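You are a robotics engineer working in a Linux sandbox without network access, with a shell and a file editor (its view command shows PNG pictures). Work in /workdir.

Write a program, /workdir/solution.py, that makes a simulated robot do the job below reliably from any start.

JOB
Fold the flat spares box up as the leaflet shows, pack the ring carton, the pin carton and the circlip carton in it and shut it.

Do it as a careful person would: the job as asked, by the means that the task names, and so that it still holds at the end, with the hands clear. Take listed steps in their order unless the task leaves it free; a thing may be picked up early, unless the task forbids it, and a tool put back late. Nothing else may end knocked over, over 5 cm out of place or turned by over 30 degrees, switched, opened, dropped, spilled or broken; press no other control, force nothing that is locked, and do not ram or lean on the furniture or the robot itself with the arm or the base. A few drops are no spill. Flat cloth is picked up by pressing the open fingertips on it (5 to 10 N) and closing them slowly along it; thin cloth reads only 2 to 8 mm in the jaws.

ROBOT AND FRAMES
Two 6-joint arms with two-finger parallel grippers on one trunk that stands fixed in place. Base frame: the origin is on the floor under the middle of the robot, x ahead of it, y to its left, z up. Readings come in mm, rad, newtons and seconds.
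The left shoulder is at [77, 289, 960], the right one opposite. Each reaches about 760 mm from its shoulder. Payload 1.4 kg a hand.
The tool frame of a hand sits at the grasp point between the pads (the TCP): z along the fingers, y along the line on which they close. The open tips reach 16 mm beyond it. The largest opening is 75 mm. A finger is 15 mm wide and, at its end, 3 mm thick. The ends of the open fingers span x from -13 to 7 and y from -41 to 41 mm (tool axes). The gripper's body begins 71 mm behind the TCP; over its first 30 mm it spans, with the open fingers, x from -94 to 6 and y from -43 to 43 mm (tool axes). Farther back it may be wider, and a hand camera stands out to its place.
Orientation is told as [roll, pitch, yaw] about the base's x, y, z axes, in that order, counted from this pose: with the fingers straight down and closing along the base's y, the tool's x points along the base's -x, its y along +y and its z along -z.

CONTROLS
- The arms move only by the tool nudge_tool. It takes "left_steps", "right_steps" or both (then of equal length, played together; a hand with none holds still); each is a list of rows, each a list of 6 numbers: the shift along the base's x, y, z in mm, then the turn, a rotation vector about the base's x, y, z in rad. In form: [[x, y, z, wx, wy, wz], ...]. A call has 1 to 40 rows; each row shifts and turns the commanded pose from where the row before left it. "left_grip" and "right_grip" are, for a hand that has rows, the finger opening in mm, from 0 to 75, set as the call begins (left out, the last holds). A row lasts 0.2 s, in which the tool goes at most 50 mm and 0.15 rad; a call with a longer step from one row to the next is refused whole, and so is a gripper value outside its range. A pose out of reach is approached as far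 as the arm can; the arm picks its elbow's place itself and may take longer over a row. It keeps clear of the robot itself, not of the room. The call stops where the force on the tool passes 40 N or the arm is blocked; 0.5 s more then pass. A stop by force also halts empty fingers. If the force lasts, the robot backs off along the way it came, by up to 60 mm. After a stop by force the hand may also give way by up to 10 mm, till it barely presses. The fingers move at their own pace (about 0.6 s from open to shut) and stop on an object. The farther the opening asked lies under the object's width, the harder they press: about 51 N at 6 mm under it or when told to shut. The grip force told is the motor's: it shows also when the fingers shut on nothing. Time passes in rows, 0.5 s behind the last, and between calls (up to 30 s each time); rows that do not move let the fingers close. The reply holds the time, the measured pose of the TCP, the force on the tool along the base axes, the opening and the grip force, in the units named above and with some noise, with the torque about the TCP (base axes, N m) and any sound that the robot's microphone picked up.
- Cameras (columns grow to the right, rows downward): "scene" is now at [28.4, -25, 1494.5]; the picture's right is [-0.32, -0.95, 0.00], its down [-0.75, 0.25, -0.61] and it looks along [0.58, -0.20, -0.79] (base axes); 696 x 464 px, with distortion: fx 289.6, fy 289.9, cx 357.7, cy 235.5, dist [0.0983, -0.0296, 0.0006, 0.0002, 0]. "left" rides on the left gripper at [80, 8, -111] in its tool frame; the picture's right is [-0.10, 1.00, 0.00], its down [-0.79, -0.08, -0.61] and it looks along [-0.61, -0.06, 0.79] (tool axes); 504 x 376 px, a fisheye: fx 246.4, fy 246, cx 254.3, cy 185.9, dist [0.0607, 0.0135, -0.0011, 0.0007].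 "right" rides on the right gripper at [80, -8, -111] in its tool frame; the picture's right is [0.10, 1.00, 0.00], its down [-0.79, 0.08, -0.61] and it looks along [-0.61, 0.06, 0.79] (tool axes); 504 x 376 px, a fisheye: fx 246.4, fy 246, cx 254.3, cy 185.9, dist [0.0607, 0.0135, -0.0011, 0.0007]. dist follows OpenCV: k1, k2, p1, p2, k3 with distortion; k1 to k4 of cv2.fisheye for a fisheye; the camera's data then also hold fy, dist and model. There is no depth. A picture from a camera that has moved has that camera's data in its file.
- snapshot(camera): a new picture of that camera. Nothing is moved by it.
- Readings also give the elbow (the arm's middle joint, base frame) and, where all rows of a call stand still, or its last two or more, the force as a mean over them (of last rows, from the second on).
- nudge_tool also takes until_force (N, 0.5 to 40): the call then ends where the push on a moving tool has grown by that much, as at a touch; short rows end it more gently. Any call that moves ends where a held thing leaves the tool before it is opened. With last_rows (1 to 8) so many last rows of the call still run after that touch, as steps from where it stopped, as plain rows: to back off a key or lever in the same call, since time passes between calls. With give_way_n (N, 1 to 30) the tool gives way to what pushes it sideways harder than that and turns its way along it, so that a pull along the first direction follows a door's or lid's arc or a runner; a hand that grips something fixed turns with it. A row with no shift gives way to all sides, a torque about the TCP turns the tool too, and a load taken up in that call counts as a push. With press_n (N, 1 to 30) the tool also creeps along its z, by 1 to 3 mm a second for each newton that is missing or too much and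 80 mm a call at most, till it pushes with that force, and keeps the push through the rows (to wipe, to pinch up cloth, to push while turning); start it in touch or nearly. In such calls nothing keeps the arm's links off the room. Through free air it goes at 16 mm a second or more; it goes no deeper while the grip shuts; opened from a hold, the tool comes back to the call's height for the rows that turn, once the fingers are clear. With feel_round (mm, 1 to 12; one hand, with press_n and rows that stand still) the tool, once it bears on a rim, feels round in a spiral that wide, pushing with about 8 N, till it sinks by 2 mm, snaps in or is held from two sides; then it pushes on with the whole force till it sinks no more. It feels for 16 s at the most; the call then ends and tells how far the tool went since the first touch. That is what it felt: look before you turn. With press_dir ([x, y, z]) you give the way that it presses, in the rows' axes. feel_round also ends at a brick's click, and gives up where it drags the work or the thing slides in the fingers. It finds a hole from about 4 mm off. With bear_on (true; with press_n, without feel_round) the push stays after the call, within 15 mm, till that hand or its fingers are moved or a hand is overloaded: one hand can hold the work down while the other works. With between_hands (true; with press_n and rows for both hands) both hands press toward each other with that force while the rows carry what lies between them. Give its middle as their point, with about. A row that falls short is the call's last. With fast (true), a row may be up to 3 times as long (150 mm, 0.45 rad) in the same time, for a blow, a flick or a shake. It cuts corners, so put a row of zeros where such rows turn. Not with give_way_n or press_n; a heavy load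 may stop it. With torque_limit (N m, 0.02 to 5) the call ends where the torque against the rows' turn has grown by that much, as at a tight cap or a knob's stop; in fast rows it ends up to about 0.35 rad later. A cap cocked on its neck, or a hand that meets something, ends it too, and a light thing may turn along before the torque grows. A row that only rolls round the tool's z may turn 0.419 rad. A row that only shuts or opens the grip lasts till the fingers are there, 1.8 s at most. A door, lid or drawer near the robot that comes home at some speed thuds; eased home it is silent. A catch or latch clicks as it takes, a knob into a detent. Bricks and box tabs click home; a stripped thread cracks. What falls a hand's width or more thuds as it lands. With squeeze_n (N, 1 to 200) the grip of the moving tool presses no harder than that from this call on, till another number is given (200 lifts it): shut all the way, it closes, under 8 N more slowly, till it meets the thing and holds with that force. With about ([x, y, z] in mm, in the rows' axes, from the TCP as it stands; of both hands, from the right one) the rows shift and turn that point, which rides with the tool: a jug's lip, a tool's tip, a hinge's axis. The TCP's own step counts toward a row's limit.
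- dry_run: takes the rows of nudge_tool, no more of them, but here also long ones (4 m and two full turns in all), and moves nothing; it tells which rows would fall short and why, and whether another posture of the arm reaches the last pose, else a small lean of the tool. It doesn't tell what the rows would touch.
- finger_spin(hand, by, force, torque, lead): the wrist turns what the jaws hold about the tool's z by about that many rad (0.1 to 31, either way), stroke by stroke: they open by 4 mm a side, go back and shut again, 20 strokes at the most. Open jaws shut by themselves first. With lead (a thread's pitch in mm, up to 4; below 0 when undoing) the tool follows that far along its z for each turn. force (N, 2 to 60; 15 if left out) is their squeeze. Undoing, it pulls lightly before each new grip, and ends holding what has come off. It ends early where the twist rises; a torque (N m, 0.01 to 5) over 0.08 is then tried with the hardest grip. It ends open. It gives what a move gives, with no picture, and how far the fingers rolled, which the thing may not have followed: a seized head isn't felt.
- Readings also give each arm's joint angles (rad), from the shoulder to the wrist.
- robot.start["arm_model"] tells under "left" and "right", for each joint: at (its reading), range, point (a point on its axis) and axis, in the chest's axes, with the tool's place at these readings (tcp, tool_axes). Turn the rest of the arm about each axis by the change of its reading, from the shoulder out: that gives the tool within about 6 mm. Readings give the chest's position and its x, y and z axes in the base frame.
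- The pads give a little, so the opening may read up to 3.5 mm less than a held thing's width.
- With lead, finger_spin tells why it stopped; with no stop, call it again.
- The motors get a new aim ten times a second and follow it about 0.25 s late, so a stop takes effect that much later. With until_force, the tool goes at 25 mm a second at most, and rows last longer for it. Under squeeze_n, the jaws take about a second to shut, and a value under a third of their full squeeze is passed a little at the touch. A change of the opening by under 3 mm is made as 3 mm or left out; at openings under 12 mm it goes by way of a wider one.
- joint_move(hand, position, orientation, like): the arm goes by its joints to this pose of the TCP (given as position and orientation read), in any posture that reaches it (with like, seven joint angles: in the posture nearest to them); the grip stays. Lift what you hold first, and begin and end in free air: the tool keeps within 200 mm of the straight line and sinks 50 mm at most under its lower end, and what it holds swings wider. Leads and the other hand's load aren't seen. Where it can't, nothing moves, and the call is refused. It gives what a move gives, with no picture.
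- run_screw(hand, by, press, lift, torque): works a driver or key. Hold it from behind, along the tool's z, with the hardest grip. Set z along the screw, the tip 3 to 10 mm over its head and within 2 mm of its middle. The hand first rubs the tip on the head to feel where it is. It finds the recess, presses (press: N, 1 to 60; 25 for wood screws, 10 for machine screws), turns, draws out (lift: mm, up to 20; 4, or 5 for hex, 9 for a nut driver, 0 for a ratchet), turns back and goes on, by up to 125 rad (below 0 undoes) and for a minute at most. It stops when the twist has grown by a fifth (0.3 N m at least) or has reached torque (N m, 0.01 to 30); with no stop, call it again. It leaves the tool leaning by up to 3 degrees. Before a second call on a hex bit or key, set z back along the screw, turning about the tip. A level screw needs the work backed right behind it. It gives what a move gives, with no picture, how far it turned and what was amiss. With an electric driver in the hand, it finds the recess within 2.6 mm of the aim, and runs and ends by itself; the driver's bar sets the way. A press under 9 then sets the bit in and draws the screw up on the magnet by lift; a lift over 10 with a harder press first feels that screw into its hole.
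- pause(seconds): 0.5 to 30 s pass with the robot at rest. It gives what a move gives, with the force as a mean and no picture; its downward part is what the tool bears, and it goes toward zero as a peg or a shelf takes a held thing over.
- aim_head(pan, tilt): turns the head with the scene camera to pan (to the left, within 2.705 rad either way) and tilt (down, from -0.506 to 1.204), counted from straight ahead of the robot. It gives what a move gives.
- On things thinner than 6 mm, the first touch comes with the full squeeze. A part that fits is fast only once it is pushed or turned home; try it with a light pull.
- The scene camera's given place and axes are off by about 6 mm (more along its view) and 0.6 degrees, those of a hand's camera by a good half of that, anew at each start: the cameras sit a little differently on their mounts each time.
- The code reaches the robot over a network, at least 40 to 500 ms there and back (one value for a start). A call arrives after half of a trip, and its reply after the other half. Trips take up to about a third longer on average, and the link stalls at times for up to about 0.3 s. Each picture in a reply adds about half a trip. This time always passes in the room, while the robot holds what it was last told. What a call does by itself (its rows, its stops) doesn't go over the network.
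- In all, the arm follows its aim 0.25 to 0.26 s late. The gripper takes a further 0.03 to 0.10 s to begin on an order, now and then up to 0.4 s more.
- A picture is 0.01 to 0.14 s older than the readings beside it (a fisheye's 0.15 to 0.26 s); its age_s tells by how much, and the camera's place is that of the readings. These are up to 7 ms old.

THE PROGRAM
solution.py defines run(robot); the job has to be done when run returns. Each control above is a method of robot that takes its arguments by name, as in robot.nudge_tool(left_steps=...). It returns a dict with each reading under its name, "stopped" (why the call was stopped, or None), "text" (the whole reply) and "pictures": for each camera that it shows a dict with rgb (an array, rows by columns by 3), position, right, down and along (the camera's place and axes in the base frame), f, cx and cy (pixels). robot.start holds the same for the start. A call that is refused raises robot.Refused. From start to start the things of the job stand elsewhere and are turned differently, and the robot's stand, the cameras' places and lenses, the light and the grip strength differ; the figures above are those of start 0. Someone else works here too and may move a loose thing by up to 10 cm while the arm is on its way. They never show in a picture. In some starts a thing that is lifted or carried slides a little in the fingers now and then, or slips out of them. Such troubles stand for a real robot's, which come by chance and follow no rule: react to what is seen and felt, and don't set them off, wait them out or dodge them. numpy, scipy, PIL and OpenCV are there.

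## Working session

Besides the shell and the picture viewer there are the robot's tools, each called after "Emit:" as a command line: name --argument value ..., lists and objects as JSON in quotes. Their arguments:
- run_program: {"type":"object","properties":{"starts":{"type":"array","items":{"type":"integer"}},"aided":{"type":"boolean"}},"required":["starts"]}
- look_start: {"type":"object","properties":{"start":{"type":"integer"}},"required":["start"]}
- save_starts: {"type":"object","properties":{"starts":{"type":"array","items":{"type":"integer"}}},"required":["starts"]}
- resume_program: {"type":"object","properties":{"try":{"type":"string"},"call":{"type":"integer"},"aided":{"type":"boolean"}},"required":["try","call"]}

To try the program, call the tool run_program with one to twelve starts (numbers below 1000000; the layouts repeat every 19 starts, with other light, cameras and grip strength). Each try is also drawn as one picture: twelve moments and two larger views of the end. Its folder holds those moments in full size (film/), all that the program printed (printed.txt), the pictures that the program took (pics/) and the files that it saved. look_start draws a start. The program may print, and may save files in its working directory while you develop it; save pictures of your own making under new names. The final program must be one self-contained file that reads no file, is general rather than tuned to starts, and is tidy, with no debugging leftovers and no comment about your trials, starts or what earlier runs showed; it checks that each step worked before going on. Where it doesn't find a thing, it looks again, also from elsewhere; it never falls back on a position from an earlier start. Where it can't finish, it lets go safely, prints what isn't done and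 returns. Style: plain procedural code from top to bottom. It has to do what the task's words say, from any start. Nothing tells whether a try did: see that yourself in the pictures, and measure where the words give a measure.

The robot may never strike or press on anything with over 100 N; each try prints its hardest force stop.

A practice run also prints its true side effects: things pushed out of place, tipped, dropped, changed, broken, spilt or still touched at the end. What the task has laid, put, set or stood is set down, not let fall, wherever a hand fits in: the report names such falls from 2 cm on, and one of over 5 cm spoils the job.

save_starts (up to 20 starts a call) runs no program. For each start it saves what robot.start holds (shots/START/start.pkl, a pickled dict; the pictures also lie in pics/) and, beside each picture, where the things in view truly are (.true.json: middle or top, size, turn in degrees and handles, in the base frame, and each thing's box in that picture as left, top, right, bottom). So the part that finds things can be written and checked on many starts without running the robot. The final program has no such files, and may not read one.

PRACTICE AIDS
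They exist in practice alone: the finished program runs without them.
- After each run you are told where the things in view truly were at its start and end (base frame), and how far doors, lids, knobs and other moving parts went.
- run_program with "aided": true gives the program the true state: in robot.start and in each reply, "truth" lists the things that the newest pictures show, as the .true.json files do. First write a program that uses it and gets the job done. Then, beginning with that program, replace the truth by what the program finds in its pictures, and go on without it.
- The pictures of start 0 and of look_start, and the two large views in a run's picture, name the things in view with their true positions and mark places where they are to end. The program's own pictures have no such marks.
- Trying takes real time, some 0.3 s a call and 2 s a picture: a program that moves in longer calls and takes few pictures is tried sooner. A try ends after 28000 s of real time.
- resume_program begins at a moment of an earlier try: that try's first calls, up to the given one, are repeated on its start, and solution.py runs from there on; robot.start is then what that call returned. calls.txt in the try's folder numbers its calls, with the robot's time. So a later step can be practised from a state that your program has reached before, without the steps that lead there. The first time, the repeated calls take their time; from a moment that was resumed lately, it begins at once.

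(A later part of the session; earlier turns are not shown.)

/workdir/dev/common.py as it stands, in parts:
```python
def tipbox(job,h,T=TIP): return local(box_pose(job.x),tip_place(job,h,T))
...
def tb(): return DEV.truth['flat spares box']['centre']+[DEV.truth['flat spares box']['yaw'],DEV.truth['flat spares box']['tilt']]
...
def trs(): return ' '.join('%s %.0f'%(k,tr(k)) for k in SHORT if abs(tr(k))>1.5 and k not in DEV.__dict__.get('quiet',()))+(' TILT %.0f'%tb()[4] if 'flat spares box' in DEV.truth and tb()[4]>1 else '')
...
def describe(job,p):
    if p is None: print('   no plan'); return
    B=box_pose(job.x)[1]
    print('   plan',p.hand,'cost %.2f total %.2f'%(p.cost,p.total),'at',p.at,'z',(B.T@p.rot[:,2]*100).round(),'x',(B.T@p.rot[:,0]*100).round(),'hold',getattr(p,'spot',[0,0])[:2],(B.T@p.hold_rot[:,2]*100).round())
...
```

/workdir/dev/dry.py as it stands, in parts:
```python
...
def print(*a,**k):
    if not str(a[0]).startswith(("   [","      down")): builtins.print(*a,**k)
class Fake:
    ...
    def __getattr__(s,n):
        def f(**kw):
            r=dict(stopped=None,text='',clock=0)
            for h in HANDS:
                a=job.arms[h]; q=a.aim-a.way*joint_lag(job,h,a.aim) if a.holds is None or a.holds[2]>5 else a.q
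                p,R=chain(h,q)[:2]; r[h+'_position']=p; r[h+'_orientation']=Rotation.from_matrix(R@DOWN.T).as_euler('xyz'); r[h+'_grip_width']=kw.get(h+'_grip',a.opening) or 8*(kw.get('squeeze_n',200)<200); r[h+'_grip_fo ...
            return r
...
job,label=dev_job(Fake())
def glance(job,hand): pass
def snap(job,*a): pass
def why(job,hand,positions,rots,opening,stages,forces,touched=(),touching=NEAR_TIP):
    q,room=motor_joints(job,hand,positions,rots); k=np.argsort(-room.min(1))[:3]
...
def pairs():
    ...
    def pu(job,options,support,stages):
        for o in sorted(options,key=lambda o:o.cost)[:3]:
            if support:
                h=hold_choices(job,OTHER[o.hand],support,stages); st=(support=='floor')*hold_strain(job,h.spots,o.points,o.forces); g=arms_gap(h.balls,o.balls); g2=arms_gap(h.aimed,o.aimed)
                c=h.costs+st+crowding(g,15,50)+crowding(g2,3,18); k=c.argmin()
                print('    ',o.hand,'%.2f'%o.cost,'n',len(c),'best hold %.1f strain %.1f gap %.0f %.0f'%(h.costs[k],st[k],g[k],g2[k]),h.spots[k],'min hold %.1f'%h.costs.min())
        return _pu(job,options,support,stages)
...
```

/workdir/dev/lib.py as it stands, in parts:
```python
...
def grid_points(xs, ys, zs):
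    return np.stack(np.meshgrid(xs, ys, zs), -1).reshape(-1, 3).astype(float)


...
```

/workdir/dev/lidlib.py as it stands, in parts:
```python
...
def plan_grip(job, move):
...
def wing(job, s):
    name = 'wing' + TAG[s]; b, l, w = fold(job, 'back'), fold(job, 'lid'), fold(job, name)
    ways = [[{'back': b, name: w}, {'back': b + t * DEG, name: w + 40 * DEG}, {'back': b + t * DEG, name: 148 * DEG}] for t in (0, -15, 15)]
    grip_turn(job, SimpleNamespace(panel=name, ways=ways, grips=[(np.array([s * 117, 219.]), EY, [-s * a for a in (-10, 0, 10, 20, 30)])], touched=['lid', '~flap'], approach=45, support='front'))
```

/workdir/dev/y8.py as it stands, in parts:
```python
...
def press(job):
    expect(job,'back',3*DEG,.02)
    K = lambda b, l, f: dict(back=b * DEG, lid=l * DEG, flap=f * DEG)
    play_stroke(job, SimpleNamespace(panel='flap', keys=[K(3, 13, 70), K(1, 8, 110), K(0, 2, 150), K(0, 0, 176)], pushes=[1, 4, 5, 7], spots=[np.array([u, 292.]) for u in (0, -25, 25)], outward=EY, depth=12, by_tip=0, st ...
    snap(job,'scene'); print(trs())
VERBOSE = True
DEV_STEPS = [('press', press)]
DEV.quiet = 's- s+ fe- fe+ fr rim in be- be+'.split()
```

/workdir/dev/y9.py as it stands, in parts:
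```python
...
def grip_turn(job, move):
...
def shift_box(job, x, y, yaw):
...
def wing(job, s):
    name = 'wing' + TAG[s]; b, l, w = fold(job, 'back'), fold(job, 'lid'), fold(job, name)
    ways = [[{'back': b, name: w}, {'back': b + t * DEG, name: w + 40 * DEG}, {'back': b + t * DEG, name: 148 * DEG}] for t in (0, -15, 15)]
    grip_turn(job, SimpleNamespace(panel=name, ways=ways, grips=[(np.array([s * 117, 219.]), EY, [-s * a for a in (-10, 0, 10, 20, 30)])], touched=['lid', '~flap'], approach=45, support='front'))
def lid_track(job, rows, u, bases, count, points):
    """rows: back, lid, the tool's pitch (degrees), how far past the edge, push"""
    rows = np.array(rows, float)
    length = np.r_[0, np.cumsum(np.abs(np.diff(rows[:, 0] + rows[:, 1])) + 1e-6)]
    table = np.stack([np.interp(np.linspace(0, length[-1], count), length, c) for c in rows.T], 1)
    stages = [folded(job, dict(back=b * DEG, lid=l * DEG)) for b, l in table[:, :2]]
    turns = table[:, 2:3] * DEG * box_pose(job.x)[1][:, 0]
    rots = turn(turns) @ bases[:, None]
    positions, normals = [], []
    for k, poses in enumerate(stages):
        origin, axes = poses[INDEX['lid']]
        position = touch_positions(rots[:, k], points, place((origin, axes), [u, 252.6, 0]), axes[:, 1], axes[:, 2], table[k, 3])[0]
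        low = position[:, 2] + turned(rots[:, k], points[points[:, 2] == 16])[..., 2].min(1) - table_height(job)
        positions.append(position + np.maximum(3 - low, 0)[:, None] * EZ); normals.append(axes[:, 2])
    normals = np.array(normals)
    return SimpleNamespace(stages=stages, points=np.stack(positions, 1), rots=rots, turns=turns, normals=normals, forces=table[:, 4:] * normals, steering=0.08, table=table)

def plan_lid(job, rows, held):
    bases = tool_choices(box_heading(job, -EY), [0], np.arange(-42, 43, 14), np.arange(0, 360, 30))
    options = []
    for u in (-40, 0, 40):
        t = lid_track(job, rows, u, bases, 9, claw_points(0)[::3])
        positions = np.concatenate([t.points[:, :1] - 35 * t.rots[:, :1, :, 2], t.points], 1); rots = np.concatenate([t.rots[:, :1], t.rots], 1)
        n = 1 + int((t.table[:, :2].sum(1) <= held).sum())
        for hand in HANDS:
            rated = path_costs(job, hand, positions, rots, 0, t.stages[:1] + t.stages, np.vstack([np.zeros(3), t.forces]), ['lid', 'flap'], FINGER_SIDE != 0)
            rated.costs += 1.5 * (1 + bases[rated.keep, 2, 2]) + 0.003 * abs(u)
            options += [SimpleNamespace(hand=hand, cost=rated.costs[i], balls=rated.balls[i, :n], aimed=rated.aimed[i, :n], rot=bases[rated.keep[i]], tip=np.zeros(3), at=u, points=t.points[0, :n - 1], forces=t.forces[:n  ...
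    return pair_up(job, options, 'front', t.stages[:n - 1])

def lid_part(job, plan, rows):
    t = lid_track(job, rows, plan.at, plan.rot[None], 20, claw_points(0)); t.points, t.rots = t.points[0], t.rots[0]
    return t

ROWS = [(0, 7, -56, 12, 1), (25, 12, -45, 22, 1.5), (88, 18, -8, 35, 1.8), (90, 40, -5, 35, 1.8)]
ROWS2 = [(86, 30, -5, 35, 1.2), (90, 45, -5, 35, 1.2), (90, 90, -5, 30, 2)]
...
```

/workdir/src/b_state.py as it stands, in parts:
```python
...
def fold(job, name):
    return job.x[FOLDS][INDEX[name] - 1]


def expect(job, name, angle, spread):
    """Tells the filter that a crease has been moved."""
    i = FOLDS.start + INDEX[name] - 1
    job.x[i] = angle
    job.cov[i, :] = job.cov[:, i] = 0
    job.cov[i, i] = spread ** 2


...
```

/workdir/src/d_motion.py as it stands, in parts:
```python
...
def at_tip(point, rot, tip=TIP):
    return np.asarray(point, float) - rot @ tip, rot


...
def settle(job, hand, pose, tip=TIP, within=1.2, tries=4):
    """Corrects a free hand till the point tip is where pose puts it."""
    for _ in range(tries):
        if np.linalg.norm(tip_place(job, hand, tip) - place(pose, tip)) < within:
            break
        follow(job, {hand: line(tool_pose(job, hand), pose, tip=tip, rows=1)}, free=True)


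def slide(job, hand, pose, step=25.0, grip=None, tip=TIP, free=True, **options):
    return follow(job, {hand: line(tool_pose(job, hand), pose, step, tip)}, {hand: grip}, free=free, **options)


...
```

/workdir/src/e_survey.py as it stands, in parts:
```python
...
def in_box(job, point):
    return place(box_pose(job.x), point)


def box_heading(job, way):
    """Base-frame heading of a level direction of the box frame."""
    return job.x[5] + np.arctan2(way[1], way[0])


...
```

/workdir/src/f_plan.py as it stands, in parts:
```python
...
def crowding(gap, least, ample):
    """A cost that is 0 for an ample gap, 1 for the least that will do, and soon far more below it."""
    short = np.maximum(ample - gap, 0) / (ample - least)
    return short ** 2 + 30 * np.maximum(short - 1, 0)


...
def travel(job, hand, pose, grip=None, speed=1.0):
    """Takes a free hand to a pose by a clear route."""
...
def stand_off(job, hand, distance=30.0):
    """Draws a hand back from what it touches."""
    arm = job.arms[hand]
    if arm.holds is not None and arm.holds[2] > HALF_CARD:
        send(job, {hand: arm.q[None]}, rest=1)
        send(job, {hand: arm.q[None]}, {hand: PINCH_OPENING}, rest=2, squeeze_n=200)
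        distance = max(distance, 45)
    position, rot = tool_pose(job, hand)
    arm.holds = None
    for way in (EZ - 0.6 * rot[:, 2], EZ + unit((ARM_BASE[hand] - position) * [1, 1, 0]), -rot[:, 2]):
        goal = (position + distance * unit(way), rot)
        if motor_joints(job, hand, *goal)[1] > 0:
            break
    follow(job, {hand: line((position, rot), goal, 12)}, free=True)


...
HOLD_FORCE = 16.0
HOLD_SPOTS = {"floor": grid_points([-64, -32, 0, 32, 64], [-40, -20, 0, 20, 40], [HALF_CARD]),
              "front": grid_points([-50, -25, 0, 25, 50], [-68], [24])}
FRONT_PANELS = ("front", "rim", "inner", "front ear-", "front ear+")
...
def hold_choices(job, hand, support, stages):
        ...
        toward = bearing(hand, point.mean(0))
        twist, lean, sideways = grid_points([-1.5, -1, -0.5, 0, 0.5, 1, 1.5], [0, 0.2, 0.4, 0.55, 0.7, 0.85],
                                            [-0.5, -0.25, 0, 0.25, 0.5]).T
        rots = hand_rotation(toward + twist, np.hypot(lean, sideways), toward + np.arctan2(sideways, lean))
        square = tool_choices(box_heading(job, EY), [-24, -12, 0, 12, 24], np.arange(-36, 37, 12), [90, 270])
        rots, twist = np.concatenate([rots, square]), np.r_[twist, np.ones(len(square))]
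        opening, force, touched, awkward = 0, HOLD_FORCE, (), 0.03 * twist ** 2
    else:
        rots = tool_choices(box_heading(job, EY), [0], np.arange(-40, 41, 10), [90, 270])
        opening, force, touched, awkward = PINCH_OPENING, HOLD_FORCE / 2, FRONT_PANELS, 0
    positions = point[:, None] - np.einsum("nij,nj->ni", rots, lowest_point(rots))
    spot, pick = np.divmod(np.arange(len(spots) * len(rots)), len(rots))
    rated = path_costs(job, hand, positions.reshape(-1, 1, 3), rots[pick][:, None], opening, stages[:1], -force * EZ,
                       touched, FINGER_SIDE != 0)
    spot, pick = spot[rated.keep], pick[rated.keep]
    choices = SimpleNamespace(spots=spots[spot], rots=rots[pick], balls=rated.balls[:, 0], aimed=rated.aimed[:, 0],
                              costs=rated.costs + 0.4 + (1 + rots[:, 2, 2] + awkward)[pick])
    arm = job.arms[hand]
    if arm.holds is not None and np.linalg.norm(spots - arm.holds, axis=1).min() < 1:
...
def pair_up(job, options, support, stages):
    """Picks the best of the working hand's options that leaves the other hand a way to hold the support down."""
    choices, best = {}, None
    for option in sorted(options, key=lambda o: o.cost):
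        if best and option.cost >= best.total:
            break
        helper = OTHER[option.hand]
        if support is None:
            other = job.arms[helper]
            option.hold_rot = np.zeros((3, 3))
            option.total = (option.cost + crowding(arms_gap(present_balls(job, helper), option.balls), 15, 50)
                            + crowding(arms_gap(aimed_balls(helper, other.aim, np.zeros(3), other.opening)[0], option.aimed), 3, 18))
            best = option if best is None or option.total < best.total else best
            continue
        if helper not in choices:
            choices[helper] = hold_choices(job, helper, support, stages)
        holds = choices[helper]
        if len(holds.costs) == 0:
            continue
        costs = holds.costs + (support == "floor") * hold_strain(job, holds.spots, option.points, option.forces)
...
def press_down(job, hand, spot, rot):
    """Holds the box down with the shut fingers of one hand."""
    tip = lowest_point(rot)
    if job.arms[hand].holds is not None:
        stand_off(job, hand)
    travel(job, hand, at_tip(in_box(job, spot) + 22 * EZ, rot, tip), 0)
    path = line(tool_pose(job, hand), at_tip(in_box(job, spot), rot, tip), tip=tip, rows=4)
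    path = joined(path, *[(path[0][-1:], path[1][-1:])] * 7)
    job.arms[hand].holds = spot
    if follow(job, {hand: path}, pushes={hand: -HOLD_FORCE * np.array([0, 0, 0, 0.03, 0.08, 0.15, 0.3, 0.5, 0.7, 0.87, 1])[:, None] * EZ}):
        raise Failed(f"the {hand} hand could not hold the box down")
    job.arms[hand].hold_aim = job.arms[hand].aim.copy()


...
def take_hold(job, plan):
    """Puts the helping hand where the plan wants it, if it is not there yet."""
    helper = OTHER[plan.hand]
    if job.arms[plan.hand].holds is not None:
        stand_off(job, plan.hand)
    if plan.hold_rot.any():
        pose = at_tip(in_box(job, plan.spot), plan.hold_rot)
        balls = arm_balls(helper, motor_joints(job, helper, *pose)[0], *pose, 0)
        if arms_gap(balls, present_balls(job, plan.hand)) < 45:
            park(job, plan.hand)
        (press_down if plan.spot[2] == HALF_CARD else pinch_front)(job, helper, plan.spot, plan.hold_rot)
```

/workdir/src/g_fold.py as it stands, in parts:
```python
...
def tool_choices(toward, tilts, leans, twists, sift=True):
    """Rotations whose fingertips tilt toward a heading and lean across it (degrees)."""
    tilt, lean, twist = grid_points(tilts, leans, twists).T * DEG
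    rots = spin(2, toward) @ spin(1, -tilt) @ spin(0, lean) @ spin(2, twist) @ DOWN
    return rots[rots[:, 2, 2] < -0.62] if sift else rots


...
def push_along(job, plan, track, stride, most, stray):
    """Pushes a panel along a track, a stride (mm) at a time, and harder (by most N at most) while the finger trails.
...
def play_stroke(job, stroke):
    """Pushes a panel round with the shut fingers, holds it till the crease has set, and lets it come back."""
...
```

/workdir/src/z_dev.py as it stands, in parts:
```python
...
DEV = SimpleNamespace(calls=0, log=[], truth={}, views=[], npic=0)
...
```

Emit:
resume_program --try "062_start4" --call 503 --aided true

```text
start 4: the program ran to its end; ended at 1063 s after 12 calls; force stops 0; side effects: kit rings on the floor; kit box flap is still touched; picture: runs/063_start4/film.png
truly, at the start (base frame, mm): flat spares box middle [372.0, 136.0, 741.0], turned 2.0 degrees; ring carton middle [448.0, -132.0, 749.0], turned 167.0 degrees; flat spares box inside top [372.0, 137.0, 743.0], turned 2.0 degrees; pin carton middle [535.0, -189.0, 750.0], turned -83.0 degrees; circlip carton middle [525.0, -75.0, 749.0], turned -74.0 degrees; flat spares box left side middle [251.0, 132.0, 741.0], turned to 0.0 degrees (shut 90.0, open 0.0); flat spares box left front ear middle [255.0, 34.0, 741.0], turned to -0.0 degrees (shut 90.0, open 0.0); flat spares box front wall middle [375.0, 40.0, 741.0], turned to -0.0 degrees (shut 90.0, open 0.0); flat spares box wall top middle [376.0, 13.0, 741.0], turned to -0.0 degrees (shut 90.0, open 0.0); flat spares box inner wall middle [377.0, -14.0, 741.0], turned to -0.0 degrees (shut 90.0, open 0.0); flat spares box left back ear middle [248.0, 227.0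, 741.0], turned to 0.0 degrees (shut 90.0, open 0.0); flat spares box back wall middle [369.0, 231.0, 741.0], turned to -0.0 degrees (shut 90.0, open 0.0); flat spares box right side middle [492.0, 140.0, 741.0], turned to 0.0 degrees (shut 90.0, open 0.0); flat spares box right front ear middle [496.0, 42.0, 741.0], turned to -0.0 degrees (shut 90.0, open 0.0); flat spares box right back ear middle [489.0, 235.0, 741.0], turned to 0.0 degrees (shut 90.0, open 0.0); flat spares box left lid wing middle [255.0, 321.0, 741.0], turned to 0.0 degrees (shut 90.0, open 0.0)
truly, at the end (base frame, mm): flat spares box middle [506.0, -164.0, 757.0], turned 28.0 degrees; ring carton middle [777.0, -919.0, 9.0], turned -170.0 degrees; flat spares box inside top [505.0, -163.0, 759.0], turned 28.0 degrees; pin carton middle [561.0, -233.0, 750.0], turned -87.0 degrees; circlip carton middle [590.0, -201.0, 749.0], turned -153.0 degrees; flat spares box lid flap middle [399.0, 36.0, 820.0], turned to 102.5 degrees (shut 90.0, open 0.0); flat spares box lid middle [422.0, -7.0, 778.0], turned to 11.1 degrees (shut 90.0, open 0.0); flat spares box left lid wing middle [340.0, -56.0, 796.0], turned to 79.2 degrees (shut 90.0, open 0.0); flat spares box right lid wing middle [507.0, 33.0, 796.0], turned to 84.5 degrees (shut 90.0, open 0.0); flat spares box back wall middle [462.0, -82.0, 747.0], turned to 25.2 degrees (shut 90.0, open 0.0); flat spares box left back ear middle [411.0, -134.0, 766.0], turned to 90.5 degrees (shut 90.0, open 0.0); flat spares box right back ear middle [534.0, -68.0, 766.0], turned to 89.2 degrees (shut 90.0, open 0.0); flat spares box left side middle [418.0, -205.0, 781.0], turned to 88.8 degrees (shut 90.0, open 0.0); flat spares box right side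 middle [589.0, -114.0, 781.0], turned to 88.8 degrees (shut 90.0, open 0.0); flat spares box wall top middle [533.0, -214.0, 820.0], turned to 80.9 degrees (shut 90.0, open 0.0); flat spares box inner wall middle [533.0, -215.0, 797.0], turned to 98.1 degrees (shut 90.0, open 0.0)
truly, parts that move: flat spares box left side turns from 90 (shut) to 0 (open) degrees: 0 at the start, 0 to 88.8 on the way, 88.8 at the end; flat spares box left front ear turns from 90 (shut) to 0 (open) degrees: -0 at the start, -0 to 89.6 on the way, 89.6 at the end; flat spares box front wall turns from 90 (shut) to 0 (open) degrees: -0 at the start, -0 to 89.8 on the way, 89.5 at the end; flat spares box wall top turns from 90 (shut) to 0 (open) degrees: -0 at the start, -0 to 82.1 on the way, 80.9 at the end; flat spares box inner wall turns from 90 (shut) to 0 (open) degrees: -0 at the start, -0 to 99.2 on the way, 98.1 at the end; flat spares box left back ear turns from 90 (shut) to 0 (open) degrees: 0 at the start, 0 to 91 on the way, 90.5 at the end; flat spares box back wall turns from 90 (shut) to 0 (open) degrees: -0 at the start, -0 to 84.8 on the way, 25.2 at the end; flat spares box right side turns from 90 (shut) to 0 (open) degrees: 0 at the start, 0 to 88.8 on the way, 88.8 at the end
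```

```bash
cd /workdir && ./p
```

```text
== 063_start4
--- shut at call 503, clock 1044
   [506] right hand out of reach, approached as far as the arm can: row 1 (row 1: the arm would meet the other arm; short by 30.0 mm and 0.052 rad)
bk 46 lid 17 flp 102 w- 79 w+ 84 [433.0, -32.0, 742.0, 17.0, 0]
      27/12 of 125 off [10.  -3.1  4.4] extra 0.0 bk 42 lid 17 flp 102 w- 79 w+ 84
      48/39 of 125 off [ 2.1 -0.2  0.1] extra -1.0 bk 36 lid 15 flp 102 w- 79 w+ 84
      69/60 of 125 off [ 1.  -1.7  1. ] extra -1.0 bk 30 lid 13 flp 102 w- 79 w+ 84
      90/81 of 125 off [-0.7  1.  -0.8] extra -1.0 bk 25 lid 11 flp 102 w- 79 w+ 84
      111/102 of 125 off [-0.4 -0.3  0.1] extra -1.0 bk 25 lid 11 flp 102 w- 79 w+ 84 TILT 6
   [514] heard: thud, thud
      125/123 of 125 off [ 0.5 -5.1 -7.9] extra -1.0 bk 25 lid 11 flp 102 w- 79 w+ 84 TILT 13
bk 25 lid 11 flp 102 w- 79 w+ 84 TILT 13 [506.0, -164.0, 757.0, 28.0, 13]
--- end at call 515, clock 1063
```

```bash
cd /workdir && python3 - <<'E'
s=open('src/f_plan.py').read()
s=s.replace('''"front": grid_points([-50, -25, 0, 25, 50], [-68], [24])}''','''"front": grid_points([-50, -25, 0, 25, 50], [-68], [24]),
              "rim": grid_points([-50, -25, 0, 25, 50], [-69], [49.6])}''')
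s=s.replace('''    else:
        rots = tool_choices(box_heading(job, EY), [0], np.arange(-40, 41, 10), [90, 270])
''','''    elif support == "rim":
        rots = tool_choices(box_heading(job, EY), [14, 22, 30, 38], np.arange(-36, 37, 12), [90, 270])
        opening, force, touched, awkward = 0, HOLD_FORCE, FRONT_PANELS, 0
    else:
        rots = tool_choices(box_heading(job, EY), [0], np.arange(-40, 41, 10), [90, 270])
''')
s=s.replace("arm.holds is not None and arm.holds[2] > HALF_CARD:","arm.holds is not None and arm.holds[2] == 24:")
s=s.replace("(press_down if plan.spot[2] == HALF_CARD else pinch_front)","(pinch_front if plan.spot[2] == 24 else press_down)")
s=s.replace("""    travel(job, hand, at_tip(in_box(job, spot) + 22 * EZ, rot, tip), 0)
""","""    travel(job, hand, at_tip(in_box(job, spot) + 22 * EZ, rot, tip), 0)
    if spot[2] > HALF_CARD:
        glance(job, hand)
        settle(job, hand, at_tip(in_box(job, spot) + 16 * EZ, rot, tip), tip)
""")
s=s.replace("option.aimed), 3, 18)","option.aimed), 14, 30)").replace("option.balls), 15, 50)","option.balls), 20, 50)")
open('src/f_plan.py','w').write(s)
s=open('dev/dry.py').read()
s=s.replace("a.holds[2]>5","a.holds[2]==24").replace("crowding(g,15,50)+crowding(g2,3,18)","crowding(g,20,50)+crowding(g2,14,30)").replace("def snap(job,*a): pass","def snap(job,*a): pass\ndef tb(): return ''")
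open('dev/dry.py','w').write(s)
s=open('dev/y9.py').read()
s=s[:s.index('ROWS = [')].replace("pair_up(job, options, 'front', t.stages","pair_up(job, options, 'rim', t.stages").replace("range(0, 360, 30))\n    options","range(0, 360, 30))\n    options")
s+='''ROWS = [(0, 7, -56, 12, 1), (25, 12, -45, 22, 1.2), (84, 30, -25, 35, 1.4), (90, 45, -25, 40, 1.4)]
ROWS2 = [(90, 45, -25, 40, 1.4), (90, 90, -30, 45, 2)]
def up(job):
    expect(job,'back',0*DEG,.02)
    plan = plan_lid(job, ROWS + ROWS2, 181); describe(job, plan); hand = plan.hand; job.plan = plan
    take_hold(job, plan); print(tipbox(job, OTHER[hand]))
    t = lid_part(job, plan, ROWS)
    travel(job, hand, (t.points[0] - 35 * t.rots[0][:, 2], t.rots[0]), 0); glance(job, hand)
    t = lid_part(job, plan, ROWS)
    slide(job, hand, (t.points[0] - 2 * t.normals[0], t.rots[0]), 8); snap(job, 'scene')
    push_along(job, plan, t, 40, 2, 25); snap(job, 'scene'); print(trs(), tb())
def shut(job):
    plan = job.plan
    push_along(job, plan, lid_part(job, plan, ROWS2), 10, 4, 25); snap(job, 'scene'); print(trs(), tb())
VERBOSE = True
DEV_STEPS = [('up', up), ('shut', shut)]
DEV.quiet = 's- s+ fe- fe+ fr rim in be- be+'.split()
'''
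open('dev/y9.py','w').write(s)
E
./build.py y9 062_start4 up up && python3 dev/dry.py "VERBOSE=False; pairs()"
```

```text
resume 062_start4 call 477
--- up
     left 0.13 n 94 best hold 1.7 strain 0.0 gap 21 43 [-50.  -69.   49.6] min hold 1.5
     left 0.31 n 94 best hold 1.7 strain 0.0 gap 34 68 [-50.  -69.   49.6] min hold 1.5
     left 0.45 n 94 best hold 1.7 strain 0.0 gap 32 64 [  0.  -69.   49.6] min hold 1.5
   plan left cost 0.31 total 2.26 at 40 z [ 24.  -0. -97.] x [-97.  -0. -24.] hold [-50. -69.] [  0.  62. -79.]
[-61.7 -71.   57. ]
 
--- shut
 
```

Emit:
resume_program --try "062_start4" --call 477 --aided true

```text
start 4: the program ran to its end; ended at 1047 s after 30 calls; force stops 0; side effects: kit box roll is still touched; kit box lid is still touched; picture: runs/064_start4/film.png
truly, at the start (base frame, mm): flat spares box middle [372.0, 136.0, 741.0], turned 2.0 degrees; ring carton middle [448.0, -132.0, 749.0], turned 167.0 degrees; flat spares box inside top [372.0, 137.0, 743.0], turned 2.0 degrees; pin carton middle [535.0, -189.0, 750.0], turned -83.0 degrees; circlip carton middle [525.0, -75.0, 749.0], turned -74.0 degrees; flat spares box left side middle [251.0, 132.0, 741.0], turned to 0.0 degrees (shut 90.0, open 0.0); flat spares box left front ear middle [255.0, 34.0, 741.0], turned to -0.0 degrees (shut 90.0, open 0.0); flat spares box front wall middle [375.0, 40.0, 741.0], turned to -0.0 degrees (shut 90.0, open 0.0); flat spares box wall top middle [376.0, 13.0, 741.0], turned to -0.0 degrees (shut 90.0, open 0.0); flat spares box inner wall middle [377.0, -14.0, 741.0], turned to -0.0 degrees (shut 90.0, open 0.0); flat spares box left back ear middle [248.0, 227.0, 741.0], turned to 0.0 degrees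 (shut 90.0, open 0.0); flat spares box back wall middle [369.0, 231.0, 741.0], turned to -0.0 degrees (shut 90.0, open 0.0); flat spares box right side middle [492.0, 140.0, 741.0], turned to 0.0 degrees (shut 90.0, open 0.0); flat spares box right front ear middle [496.0, 42.0, 741.0], turned to -0.0 degrees (shut 90.0, open 0.0); flat spares box right back ear middle [489.0, 235.0, 741.0], turned to 0.0 degrees (shut 90.0, open 0.0); flat spares box left lid wing middle [255.0, 321.0, 741.0], turned to 0.0 degrees (shut 90.0, open 0.0)
truly, at the end (base frame, mm): flat spares box middle [395.0, 102.0, 742.0], turned 8.0 degrees; ring carton middle [448.0, -132.0, 749.0], turned 167.0 degrees; flat spares box inside top [395.0, 104.0, 743.0], turned 8.0 degrees; pin carton middle [535.0, -189.0, 750.0], turned -83.0 degrees; circlip carton middle [525.0, -75.0, 749.0], turned -74.0 degrees; flat spares box left front ear middle [338.0, 25.0, 766.0], turned to 90.9 degrees (shut 90.0, open 0.0); flat spares box lid middle [392.0, 127.0, 838.0], turned to 41.8 degrees (shut 90.0, open 0.0); flat spares box lid flap middle [400.0, 72.0, 871.0], turned to 102.6 degrees (shut 90.0, open 0.0); flat spares box wall top middle [405.0, 35.0, 790.0], turned to 81.6 degrees (shut 90.0, open 0.0); flat spares box front wall middle [405.0, 31.0, 766.0], turned to 90.6 degrees (shut 90.0, open 0.0); flat spares box inner wall middle [404.0, 38.0, 767.0], turned to 97.5 degrees (shut 90.0, open 0.0); flat spares box right lid wing middle [487.0, 125.0, 828.0], turned to 84.5 degrees (shut 90.0, open 0.0); flat spares box left side middle [299.0, 88.0, 766.0], turned to 88.7 degrees (shut 90.0, open 0.0); flat spares box left lid wing middle [299.0, 99.0, 829.0], turned to 76.3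 degrees (shut 90.0, open 0.0); flat spares box right side middle [491.0, 116.0, 766.0], turned to 88.8 degrees (shut 90.0, open 0.0); flat spares box right back ear middle [456.0, 175.0, 766.0], turned to 99.0 degrees (shut 90.0, open 0.0)
truly, parts that move: flat spares box left side turns from 90 (shut) to 0 (open) degrees: 0 at the start, 0 to 88.8 on the way, 88.7 at the end; flat spares box left front ear turns from 90 (shut) to 0 (open) degrees: -0 at the start, -0 to 90.9 on the way, 90.9 at the end; flat spares box front wall turns from 90 (shut) to 0 (open) degrees: -0 at the start, -0 to 90.6 on the way, 90.6 at the end; flat spares box wall top turns from 90 (shut) to 0 (open) degrees: -0 at the start, -0 to 82.1 on the way, 81.6 at the end; flat spares box inner wall turns from 90 (shut) to 0 (open) degrees: -0 at the start, -0 to 98.8 on the way, 97.5 at the end; flat spares box left back ear turns from 90 (shut) to 0 (open) degrees: 0 at the start, 0 to 91 on the way, 91 at the end; flat spares box back wall turns from 90 (shut) to 0 (open) degrees: -0 at the start, -0 to 82.6 on the way, 82.6 at the end; flat spares box right side turns from 90 (shut) to 0 (open) degrees: 0 at the start, 0 to 88.8 on the way, 88.8 at the end
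```

```bash
cd /workdir && ./p
```

```text
== 064_start4
--- up at call 477, clock 1006
   plan left cost 0.31 total 2.26 at 40 z [ 24.  -0. -97.] x [-97.  -0. -24.] hold [-50. -69.] [  0.  62. -79.]
 482 r 0.95/209 box 401 98 741.1 y7.2 (395 102 y8) bk 4 flp 103 w- 79
[-55.6 -65.3  53. ]
 488 l 0.88/103 box 402 96 741.0 y7.7 (395 102 y8) lid 7 flp 103 w- 79 w+ 84
      46/41 of 329 off [-0.6 -0.9 -0.4] extra 0.0 bk 13 lid 11 flp 103 w- 79 w+ 84
      88/87 of 329 off [1.7 0.7 0.6] extra -0.8 bk 24 lid 15 flp 103 w- 79 w+ 84
      129/129 of 329 off [-0.3  0.1  0.3] extra -1.0 bk 34 lid 19 flp 103 w- 79 w+ 84
      169/170 of 329 off [ 2.  -0.3  1.1] extra -1.0 bk 45 lid 22 flp 103 w- 79 w+ 84
      209/209 of 329 off [-1.8 -0.2 -0.8] extra -1.0 bk 45 lid 26 flp 103 w- 79 w+ 84
      250/250 of 329 off [-0.4  0.3 -1.2] extra -1.0 bk 68 lid 31 flp 103 w- 79 w+ 84
      289/290 of 329 off [-0.7  0.3 -1.3] extra -1.0 bk 83 lid 32 flp 103 w- 79 w+ 84
      325/329 of 329 off [-0.7 -1.4  1.9] extra -1.0 bk 83 lid 42 flp 103 w- 79 w+ 84
      325/329 of 329 off [-0.6 -1.5  1.7] extra -0.7 bk 83 lid 42 flp 103 w- 79 w+ 84
      326/329 of 329 off [-0.6 -1.3  1.6] extra 0.3 bk 83 lid 42 flp 103 w- 78 w+ 84
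lid 42 flp 103 w- 78 w+ 84 [395.0, 102.0, 741.0, 8.0, 0]
--- shut at call 501, clock 1040
      0/10 of 91 off [-1.1  0.4  3.7] extra 0.0 lid 42 flp 103 w- 78 w+ 84
      0/10 of 91 off [-1.   0.2  3.8] extra 1.8 lid 42 flp 103 w- 77 w+ 84
      0/10 of 91 off [-0.7 -0.2  3.8] extra 3.6 lid 42 flp 103 w- 77 w+ 84
      0/10 of 91 off [-0.5 -0.4  3.9] extra 4.0 lid 42 flp 103 w- 77 w+ 84
      0/10 of 91 off [-0.5 -0.5  3.9] extra 4.0 lid 42 flp 103 w- 76 w+ 84
lid 42 flp 103 w- 76 w+ 84 [395.0, 102.0, 742.0, 8.0, 0]
--- end at call 507, clock 1047
```

```bash
cd /workdir && ls runs/064_start4/pics runs/064_start4/film
```

```text
runs/064_start4/film:
00_987s.png
01_987s.png
02_1025s.png
03_1025s.png
04_1025s.png
05_1040s.png
06_1040s.png
07_1047s.png
08_1047s.png
09_1047s.png
10_1047s.png
11_1047s.png

runs/064_start4/pics:
548_right.json
548_right.png
553_right.json
553_right.png
559_left.json
559_left.png
561_scene.json
561_scene.png
572_scene.json
572_scene.png
578_scene.json
578_scene.png
```

View /workdir/runs/064_start4/film.png

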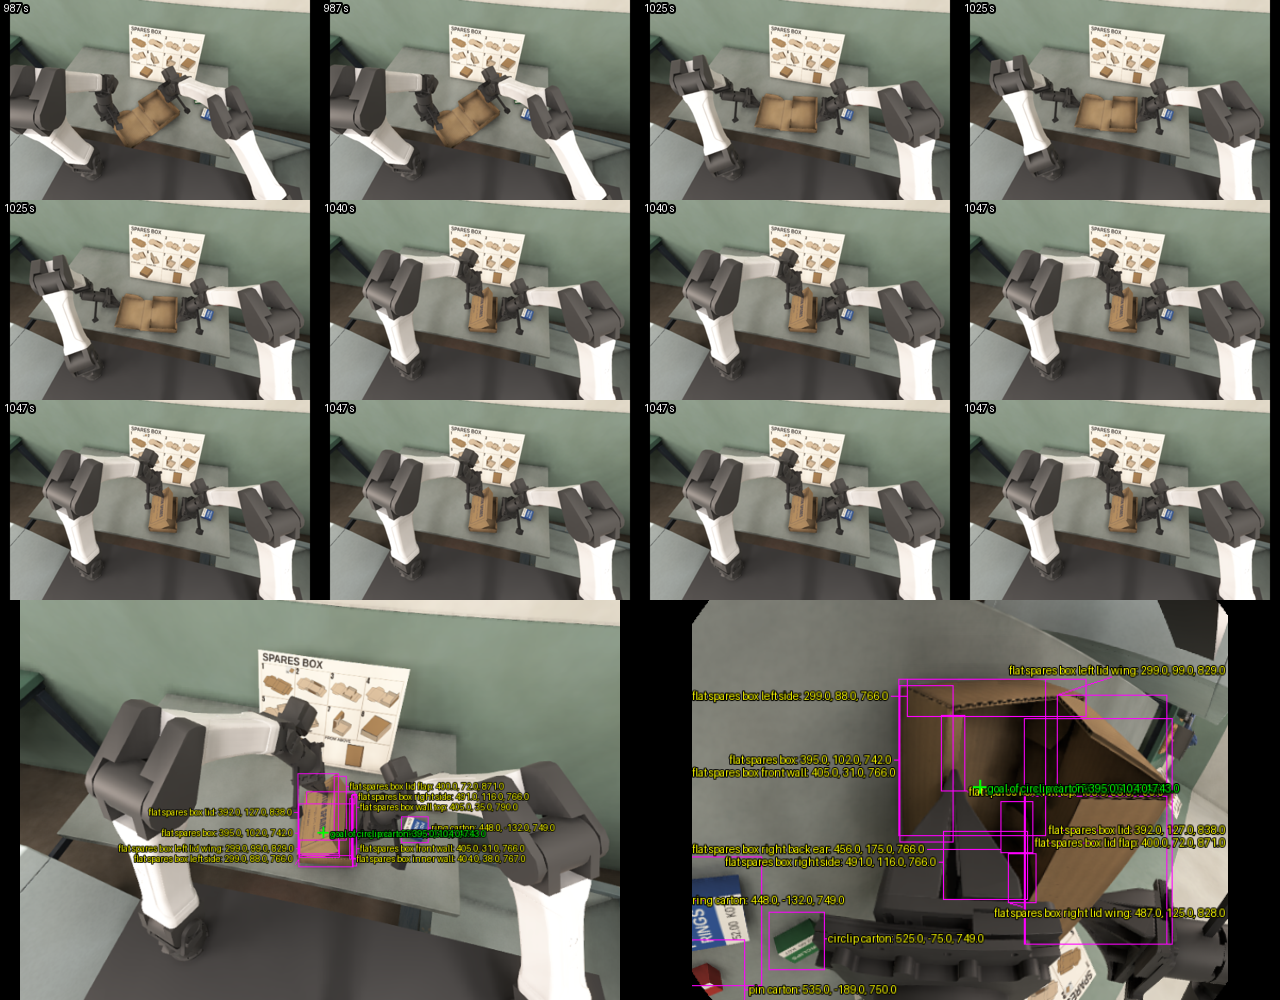

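```bash
cd /workdir && python3 dev/dry.py "
def t(job):
    pts=np.vstack([claw_points(3),finger_points(3,1),finger_points(3,-1),PALM])
    for r,v in ((25,219),(30,219),(33,222),(35,222)):
      for flip in (1,-1):
        row=[]
        for slant in (-10,0,10,20,30,45,60):
            fr=grip_frames(np.array([92+r,v]),EY,[-slant],(flip,)); out=[]
            for names in (['lid'],['lid','flap']):
                for th in range(120,178):
                    P=folded(job,{'wing+':th*DEG,'flap':-5*DEG,'back':.7}); p,R=grip_path([P],'wing+',fr); c=place((p[0,0],R[0,0]),pts)
                    bad=False
                    for n in names:
                        q=local(P[INDEX[n]],c); bad|=((outside(PANELS[INDEX[n]],q)<0)&(q[:,2]<1.5)&(q[:,2]>-8)).any()
                    if bad: break
                out.append(th)
            row.append('%d/%d'%tuple(out))
        print(r,v,flip,'x.u %.0f'%fr[1][0][1,0],row)
DEV_STEPS=[('up',t)]
"
```

```text
--- up
25 219 1 x.u -1 ['120/120', '120/120', '120/120', '125/120', '143/120', '156/148', '154/152']
25 219 -1 x.u 1 ['125/120', '141/122', '150/138', '155/145', '159/149', '156/147', '154/151']
30 219 1 x.u -1 ['120/120', '120/120', '120/120', '140/120', '151/128', '160/149', '155/153']
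30 219 -1 x.u 1 ['137/120', '149/130', '154/143', '159/147', '161/150', '157/149', '155/153']
33 222 1 x.u -1 ['120/120', '120/120', '131/120', '150/120', '157/135', '163/150', '156/154']
33 222 -1 x.u 1 ['146/120', '154/134', '158/146', '161/148', '163/151', '158/150', '156/154']
35 222 1 x.u -1 ['120/120', '120/120', '136/120', '152/120', '158/138', '164/151', '156/154']
35 222 -1 x.u 1 ['148/120', '156/136', '159/147', '162/149', '163/152', '158/151', '156/154']
```

```bash
cd /workdir && nproc && python3 - <<'E'
s=open('dev/lidlib.py').read()
s=s.replace("name: 148 * DEG}","name: 160 * DEG}").replace("np.array([s * 117, 219.]), EY, [-s * a for a in (-10, 0, 10, 20, 30)])], touched=['lid', '~flap']","np.array([s * 124, 221.]), EY, [-s * a for a in (0, 10, 20, 30)])], touched=['lid', '~flap']")
open('dev/lidlib.py','w').write(s)
E
cat dev/lidlib.py > dev/z1.py; echo "DEV_STEPS=[]" >> dev/z1.py; ./build.py z1 058_start4 wingm && cat > /tmp/map.py <<'E'
def t(job):
    job.arms['right'].holds=None; job.obstacles={}
    for x,y in ((400,100),(450,100),(450,180),(500,130)):
      for s in (-1,1):
        row=[]
        for yaw in range(-30,91,15):
            job.x[[0,1,5]]=x,y,yaw*DEG
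            name = 'wing' + TAG[s]; b, l, w = fold(job, 'back'), fold(job, 'lid'), 0
            ways = [[{'back': b, name: w}, {'back': b + t * DEG, name: w + 40 * DEG}, {'back': b + t * DEG, name: 158 * DEG}] for t in (0, -15, 15,30)]
            m=SimpleNamespace(panel=name, ways=ways, grips=[(np.array([s * 124, 221.]), EY, [-s * a for a in (0,10, 20, 30)])], touched=['lid', '~flap'], approach=45, support='front')
            try: p=plan_grip(job,m); row.append('%s%.1f s%d f%d b%d'%(p.hand[0],p.total,abs(p.at[1]),p.at[2],p.at[3]['back']))
            except Failed: row.append('-')
        print(x,y,s,' | '.join('%-15s'%r for r in row))
DEV_STEPS=[('wingm',t)]
E
time python3 dev/dry.py "$(cat /tmp/map.py)"
```

```text
2
resume 058_start4 call 394
--- wingm
400 100 -1 -               | l2.2 s0 f1 b27  | -               | -               | -               | -               | -               | l3.4 s0 f0 b42  | -              
400 100 1 -               | -               | -               | -               | l1.1 s10 f1 b57 | l0.5 s0 f1 b57  | l0.5 s0 f1 b57  | l0.6 s0 f1 b57  | l1.2 s0 f1 b42 
450 100 -1 -               | -               | -               | -               | l4.8 s10 f0 b42 | l0.9 s0 f0 b42  | l0.7 s0 f0 b42  | -               | -              
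450 100 1 -               | -               | -               | -               | l2.2 s0 f1 b57  | l0.6 s0 f1 b57  | l0.6 s0 f1 b57  | l0.7 s0 f1 b57  | l0.8 s10 f1 b42
450 180 -1 -               | -               | -               | -               | -               | l1.2 s0 f0 b42  | l0.8 s0 f0 b42  | l1.1 s0 f0 b42  | -              
450 180 1 -               | -               | -               | -               | -               | l1.1 s10 f1 b57 | l0.7 s0 f1 b57  | l0.8 s0 f1 b57  | -              
500 130 -1 -               | -               | -               | -               | l2.8 s20 f0 b27 | l0.7 s0 f0 b42  | l0.7 s0 f0 b42  | -               | -              
500 130 1 -               | -               | -               | -               | -               | l0.7 s0 f1 b57  | l0.7 s0 f1 b57  | l0.8 s0 f1 b57  | -              
real	0m3.944s
user	0m3.951s
sys	0m0.037s
```

```bash
cd /workdir && python3 - <<'E'
s=open('dev/lidlib.py').read()
y=open('dev/y9.py').read(); y=y[y.index('def lid_track'):y.index('VERBOSE = True')]
s+=y+'''
K = lambda b, l, f: dict(back=b * DEG, lid=l * DEG, flap=f * DEG)
def flap(job):
    b, l, w = (fold(job, n) / DEG for n in ('back', 'lid', 'flap'))
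    ways = [[K(b, l, w), K(t, 8, 120)] for t in (25, 15, 5)]
    grip_turn(job, SimpleNamespace(panel='flap', ways=ways, grips=[(np.array([u, 272.]), EY, [-30, -15, 0, 15, 30]) for u in (-20, 0, 20)], touched=[], approach=45, support='front'))
def press(job):
    b, l, w = (fold(job, n) / DEG for n in ('back', 'lid', 'flap'))
    play_stroke(job, SimpleNamespace(panel='flap', keys=[K(b, l, w), K(1, 8, 110), K(0, 2, 150), K(0, 0, 172)], pushes=[1, 3, 4, 6], spots=[np.array([u, 292.]) for u in (0, -25, 25)], outward=EY, depth=12, by_tip=0, stride=20, thrust=0.8, extra=3, back=0.3, support='front'))
'''
open('dev/lidlib.py','w').write(s)
open('dev/z1.py','w').write(s+'''
VERBOSE = True
DEV_STEPS = [('turn', lambda job: shift_box(job, 455, 130, 52 * DEG)), ('wingm', lambda job: wing(job, -1)), ('wingp', lambda job: wing(job, 1)), ('turn2', lambda job: shift_box(job, 400, 100, 8 * DEG)), ('flap', flap), ('press', press), ('up', up), ('shut', shut)]
DEV.quiet = 's- s+ fe- fe+ fr rim in'.split()
''')
E
./build.py z1 058_start4 turn && python3 dev/dry.py "VERBOSE=False" | grep -E "^---|plan|Fail"
```

```text
resume 058_start4 call 384
--- turn
--- wingmTraceback (most recent call last):
  File "/workdir/dev/dry.py", line 53, in <module>
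    label=None; print('---',name); step(job)
                                   ~~~~^^^^^
  File "solution.py", line 1997, in <lambda>
  File "solution.py", line 1937, in wing
  File "solution.py", line 1884, in grip_turn
  File "solution.py", line 1863, in plan_grip
  File "solution.py", line 1284, in pair_up
Failed: the hands cannot both get at the box
```

```bash
cd /workdir && sed -i 's/name: 160 \* DEG}/name: 157 * DEG}/' dev/lidlib.py dev/z1.py && ./build.py z1 058_start4 turn && python3 dev/dry.py "VERBOSE=False; pairs(); DEV_STEPS.insert(1,('x',lambda job: print(job.x[:2],job.x[5]/DEG,job.x[FOLDS]/DEG)))" 2>&1| grep -vE "^    \[|grip|held|back|^      " | cut -c1-200
```

```text
resume 058_start4 call 384
--- turn
   shift right 0.20688107873980421 0
--- x
[453.8 128.4] 53.29724013436561 [88.7 89.6 91.3 88.7 89.6 89.9 89.5 81.  98.1 58.8 27.7 -0.1  0.   0.3]
--- wingm
     left 0.00 n 9 best hold 0.6 strain 0.0 gap -8 6 [-50. -68.  24.] min hold 0.5
     left 0.05 n 9 best hold 0.6 strain 0.0 gap 7 14 [-50. -68.  24.] min hold 0.5
     left 0.05 n 9 best hold 0.6 strain 0.0 gap -13 -8 [-50. -68.  24.] min hold 0.5
  File "/workdir/dev/dry.py", line 53, in <module>
    label=None; print('---',name); step(job)
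  File "solution.py", line 1997, in <lambda>
  File "solution.py", line 1937, in wing
  File "/workdir/dev/dry.py", line 48, in pu
    return _pu(job,options,support,stages)
  File "solution.py", line 1284, in pair_up
Failed: the hands cannot both get at the box
```

Emit:
resume_program --try "058_start4" --call 384 --aided true

```text
start 4: the program ran to its end; ended at 994 s after 101 calls; force stops 0; side effects: kit box front is still touched; kit box inner is still touched; picture: runs/065_start4/film.png
truly, at the start (base frame, mm): flat spares box middle [372.0, 136.0, 741.0], turned 2.0 degrees; ring carton middle [448.0, -132.0, 749.0], turned 167.0 degrees; flat spares box inside top [372.0, 137.0, 743.0], turned 2.0 degrees; pin carton middle [535.0, -189.0, 750.0], turned -83.0 degrees; circlip carton middle [525.0, -75.0, 749.0], turned -74.0 degrees; flat spares box left side middle [251.0, 132.0, 741.0], turned to 0.0 degrees (shut 90.0, open 0.0); flat spares box left front ear middle [255.0, 34.0, 741.0], turned to -0.0 degrees (shut 90.0, open 0.0); flat spares box front wall middle [375.0, 40.0, 741.0], turned to -0.0 degrees (shut 90.0, open 0.0); flat spares box wall top middle [376.0, 13.0, 741.0], turned to -0.0 degrees (shut 90.0, open 0.0); flat spares box inner wall middle [377.0, -14.0, 741.0], turned to -0.0 degrees (shut 90.0, open 0.0); flat spares box left back ear middle [248.0, 227.0, 741.0], turned to 0.0 degrees (shut 90.0, open 0.0); flat spares box back wall middle [369.0, 231.0, 741.0], turned to -0.0 degrees (shut 90.0, open 0.0); flat spares box right side middle [492.0, 140.0, 741.0], turned to 0.0 degrees (shut 90.0, open 0.0); flat spares box right front ear middle [496.0, 42.0, 741.0], turned to -0.0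 degrees (shut 90.0, open 0.0); flat spares box right back ear middle [489.0, 235.0, 741.0], turned to 0.0 degrees (shut 90.0, open 0.0); flat spares box left lid wing middle [255.0, 321.0, 741.0], turned to 0.0 degrees (shut 90.0, open 0.0)
truly, at the end (base frame, mm): flat spares box middle [396.0, 105.0, 741.0], turned 9.0 degrees; ring carton middle [448.0, -132.0, 749.0], turned 167.0 degrees; flat spares box inside top [395.0, 106.0, 743.0], turned 9.0 degrees; pin carton middle [535.0, -189.0, 750.0], turned -83.0 degrees; circlip carton middle [525.0, -75.0, 749.0], turned -74.0 degrees; flat spares box inner wall middle [406.0, 40.0, 767.0], turned to 99.6 degrees (shut 90.0, open 0.0); flat spares box front wall middle [407.0, 34.0, 766.0], turned to 89.6 degrees (shut 90.0, open 0.0); flat spares box wall top middle [407.0, 37.0, 790.0], turned to 80.9 degrees (shut 90.0, open 0.0); flat spares box right front ear middle [474.0, 48.0, 766.0], turned to 89.6 degrees (shut 90.0, open 0.0); flat spares box lid flap middle [354.0, 358.0, 785.0], turned to 64.0 degrees (shut 90.0, open 0.0); flat spares box left front ear middle [340.0, 26.0, 766.0], turned to 89.6 degrees (shut 90.0, open 0.0); flat spares box right side middle [491.0, 120.0, 766.0], turned to 88.8 degrees (shut 90.0, open 0.0); flat spares box lid middle [366.0, 288.0, 755.0], turned to 5.5 degrees (shut 90.0, open 0.0); flat spares box right lid wing middle [460.0, 303.0, 773.0], turned to 78.8 degrees (shut 90.0, open 0.0); flat spares box left side middle [300.0, 89.0, 766.0], turned to 88.8 degrees (shut 90.0, open 0.0); flat spares box right back ear middle [454.0, 183.0, 766.0], turned to 89.7 degrees (shut 90.0, open 0.0)
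truly, parts that move: flat spares box left side turns from 90 (shut) to 0 (open) degrees: 0 at the start, 0 to 88.8 on the way, 88.8 at the end; flat spares box left front ear turns from 90 (shut) to 0 (open) degrees: -0 at the start, -0 to 89.8 on the way, 89.6 at the end; flat spares box front wall turns from 90 (shut) to 0 (open) degrees: -0 at the start, -0 to 90 on the way, 89.6 at the end; flat spares box wall top turns from 90 (shut) to 0 (open) degrees: -0 at the start, -0 to 81.4 on the way, 80.9 at the end; flat spares box inner wall turns from 90 (shut) to 0 (open) degrees: -0 at the start, -0 to 99.6 on the way, 99.6 at the end; flat spares box left back ear turns from 90 (shut) to 0 (open) degrees: 0 at the start, 0 to 91.3 on the way, 91.1 at the end; flat spares box back wall turns from 90 (shut) to 0 (open) degrees: -0 at the start, -0 to 90.5 on the way, -0 at the end; flat spares box right side turns from 90 (shut) to 0 (open) degrees: 0 at the start, 0 to 88.8 on the way, 88.8 at the end
```

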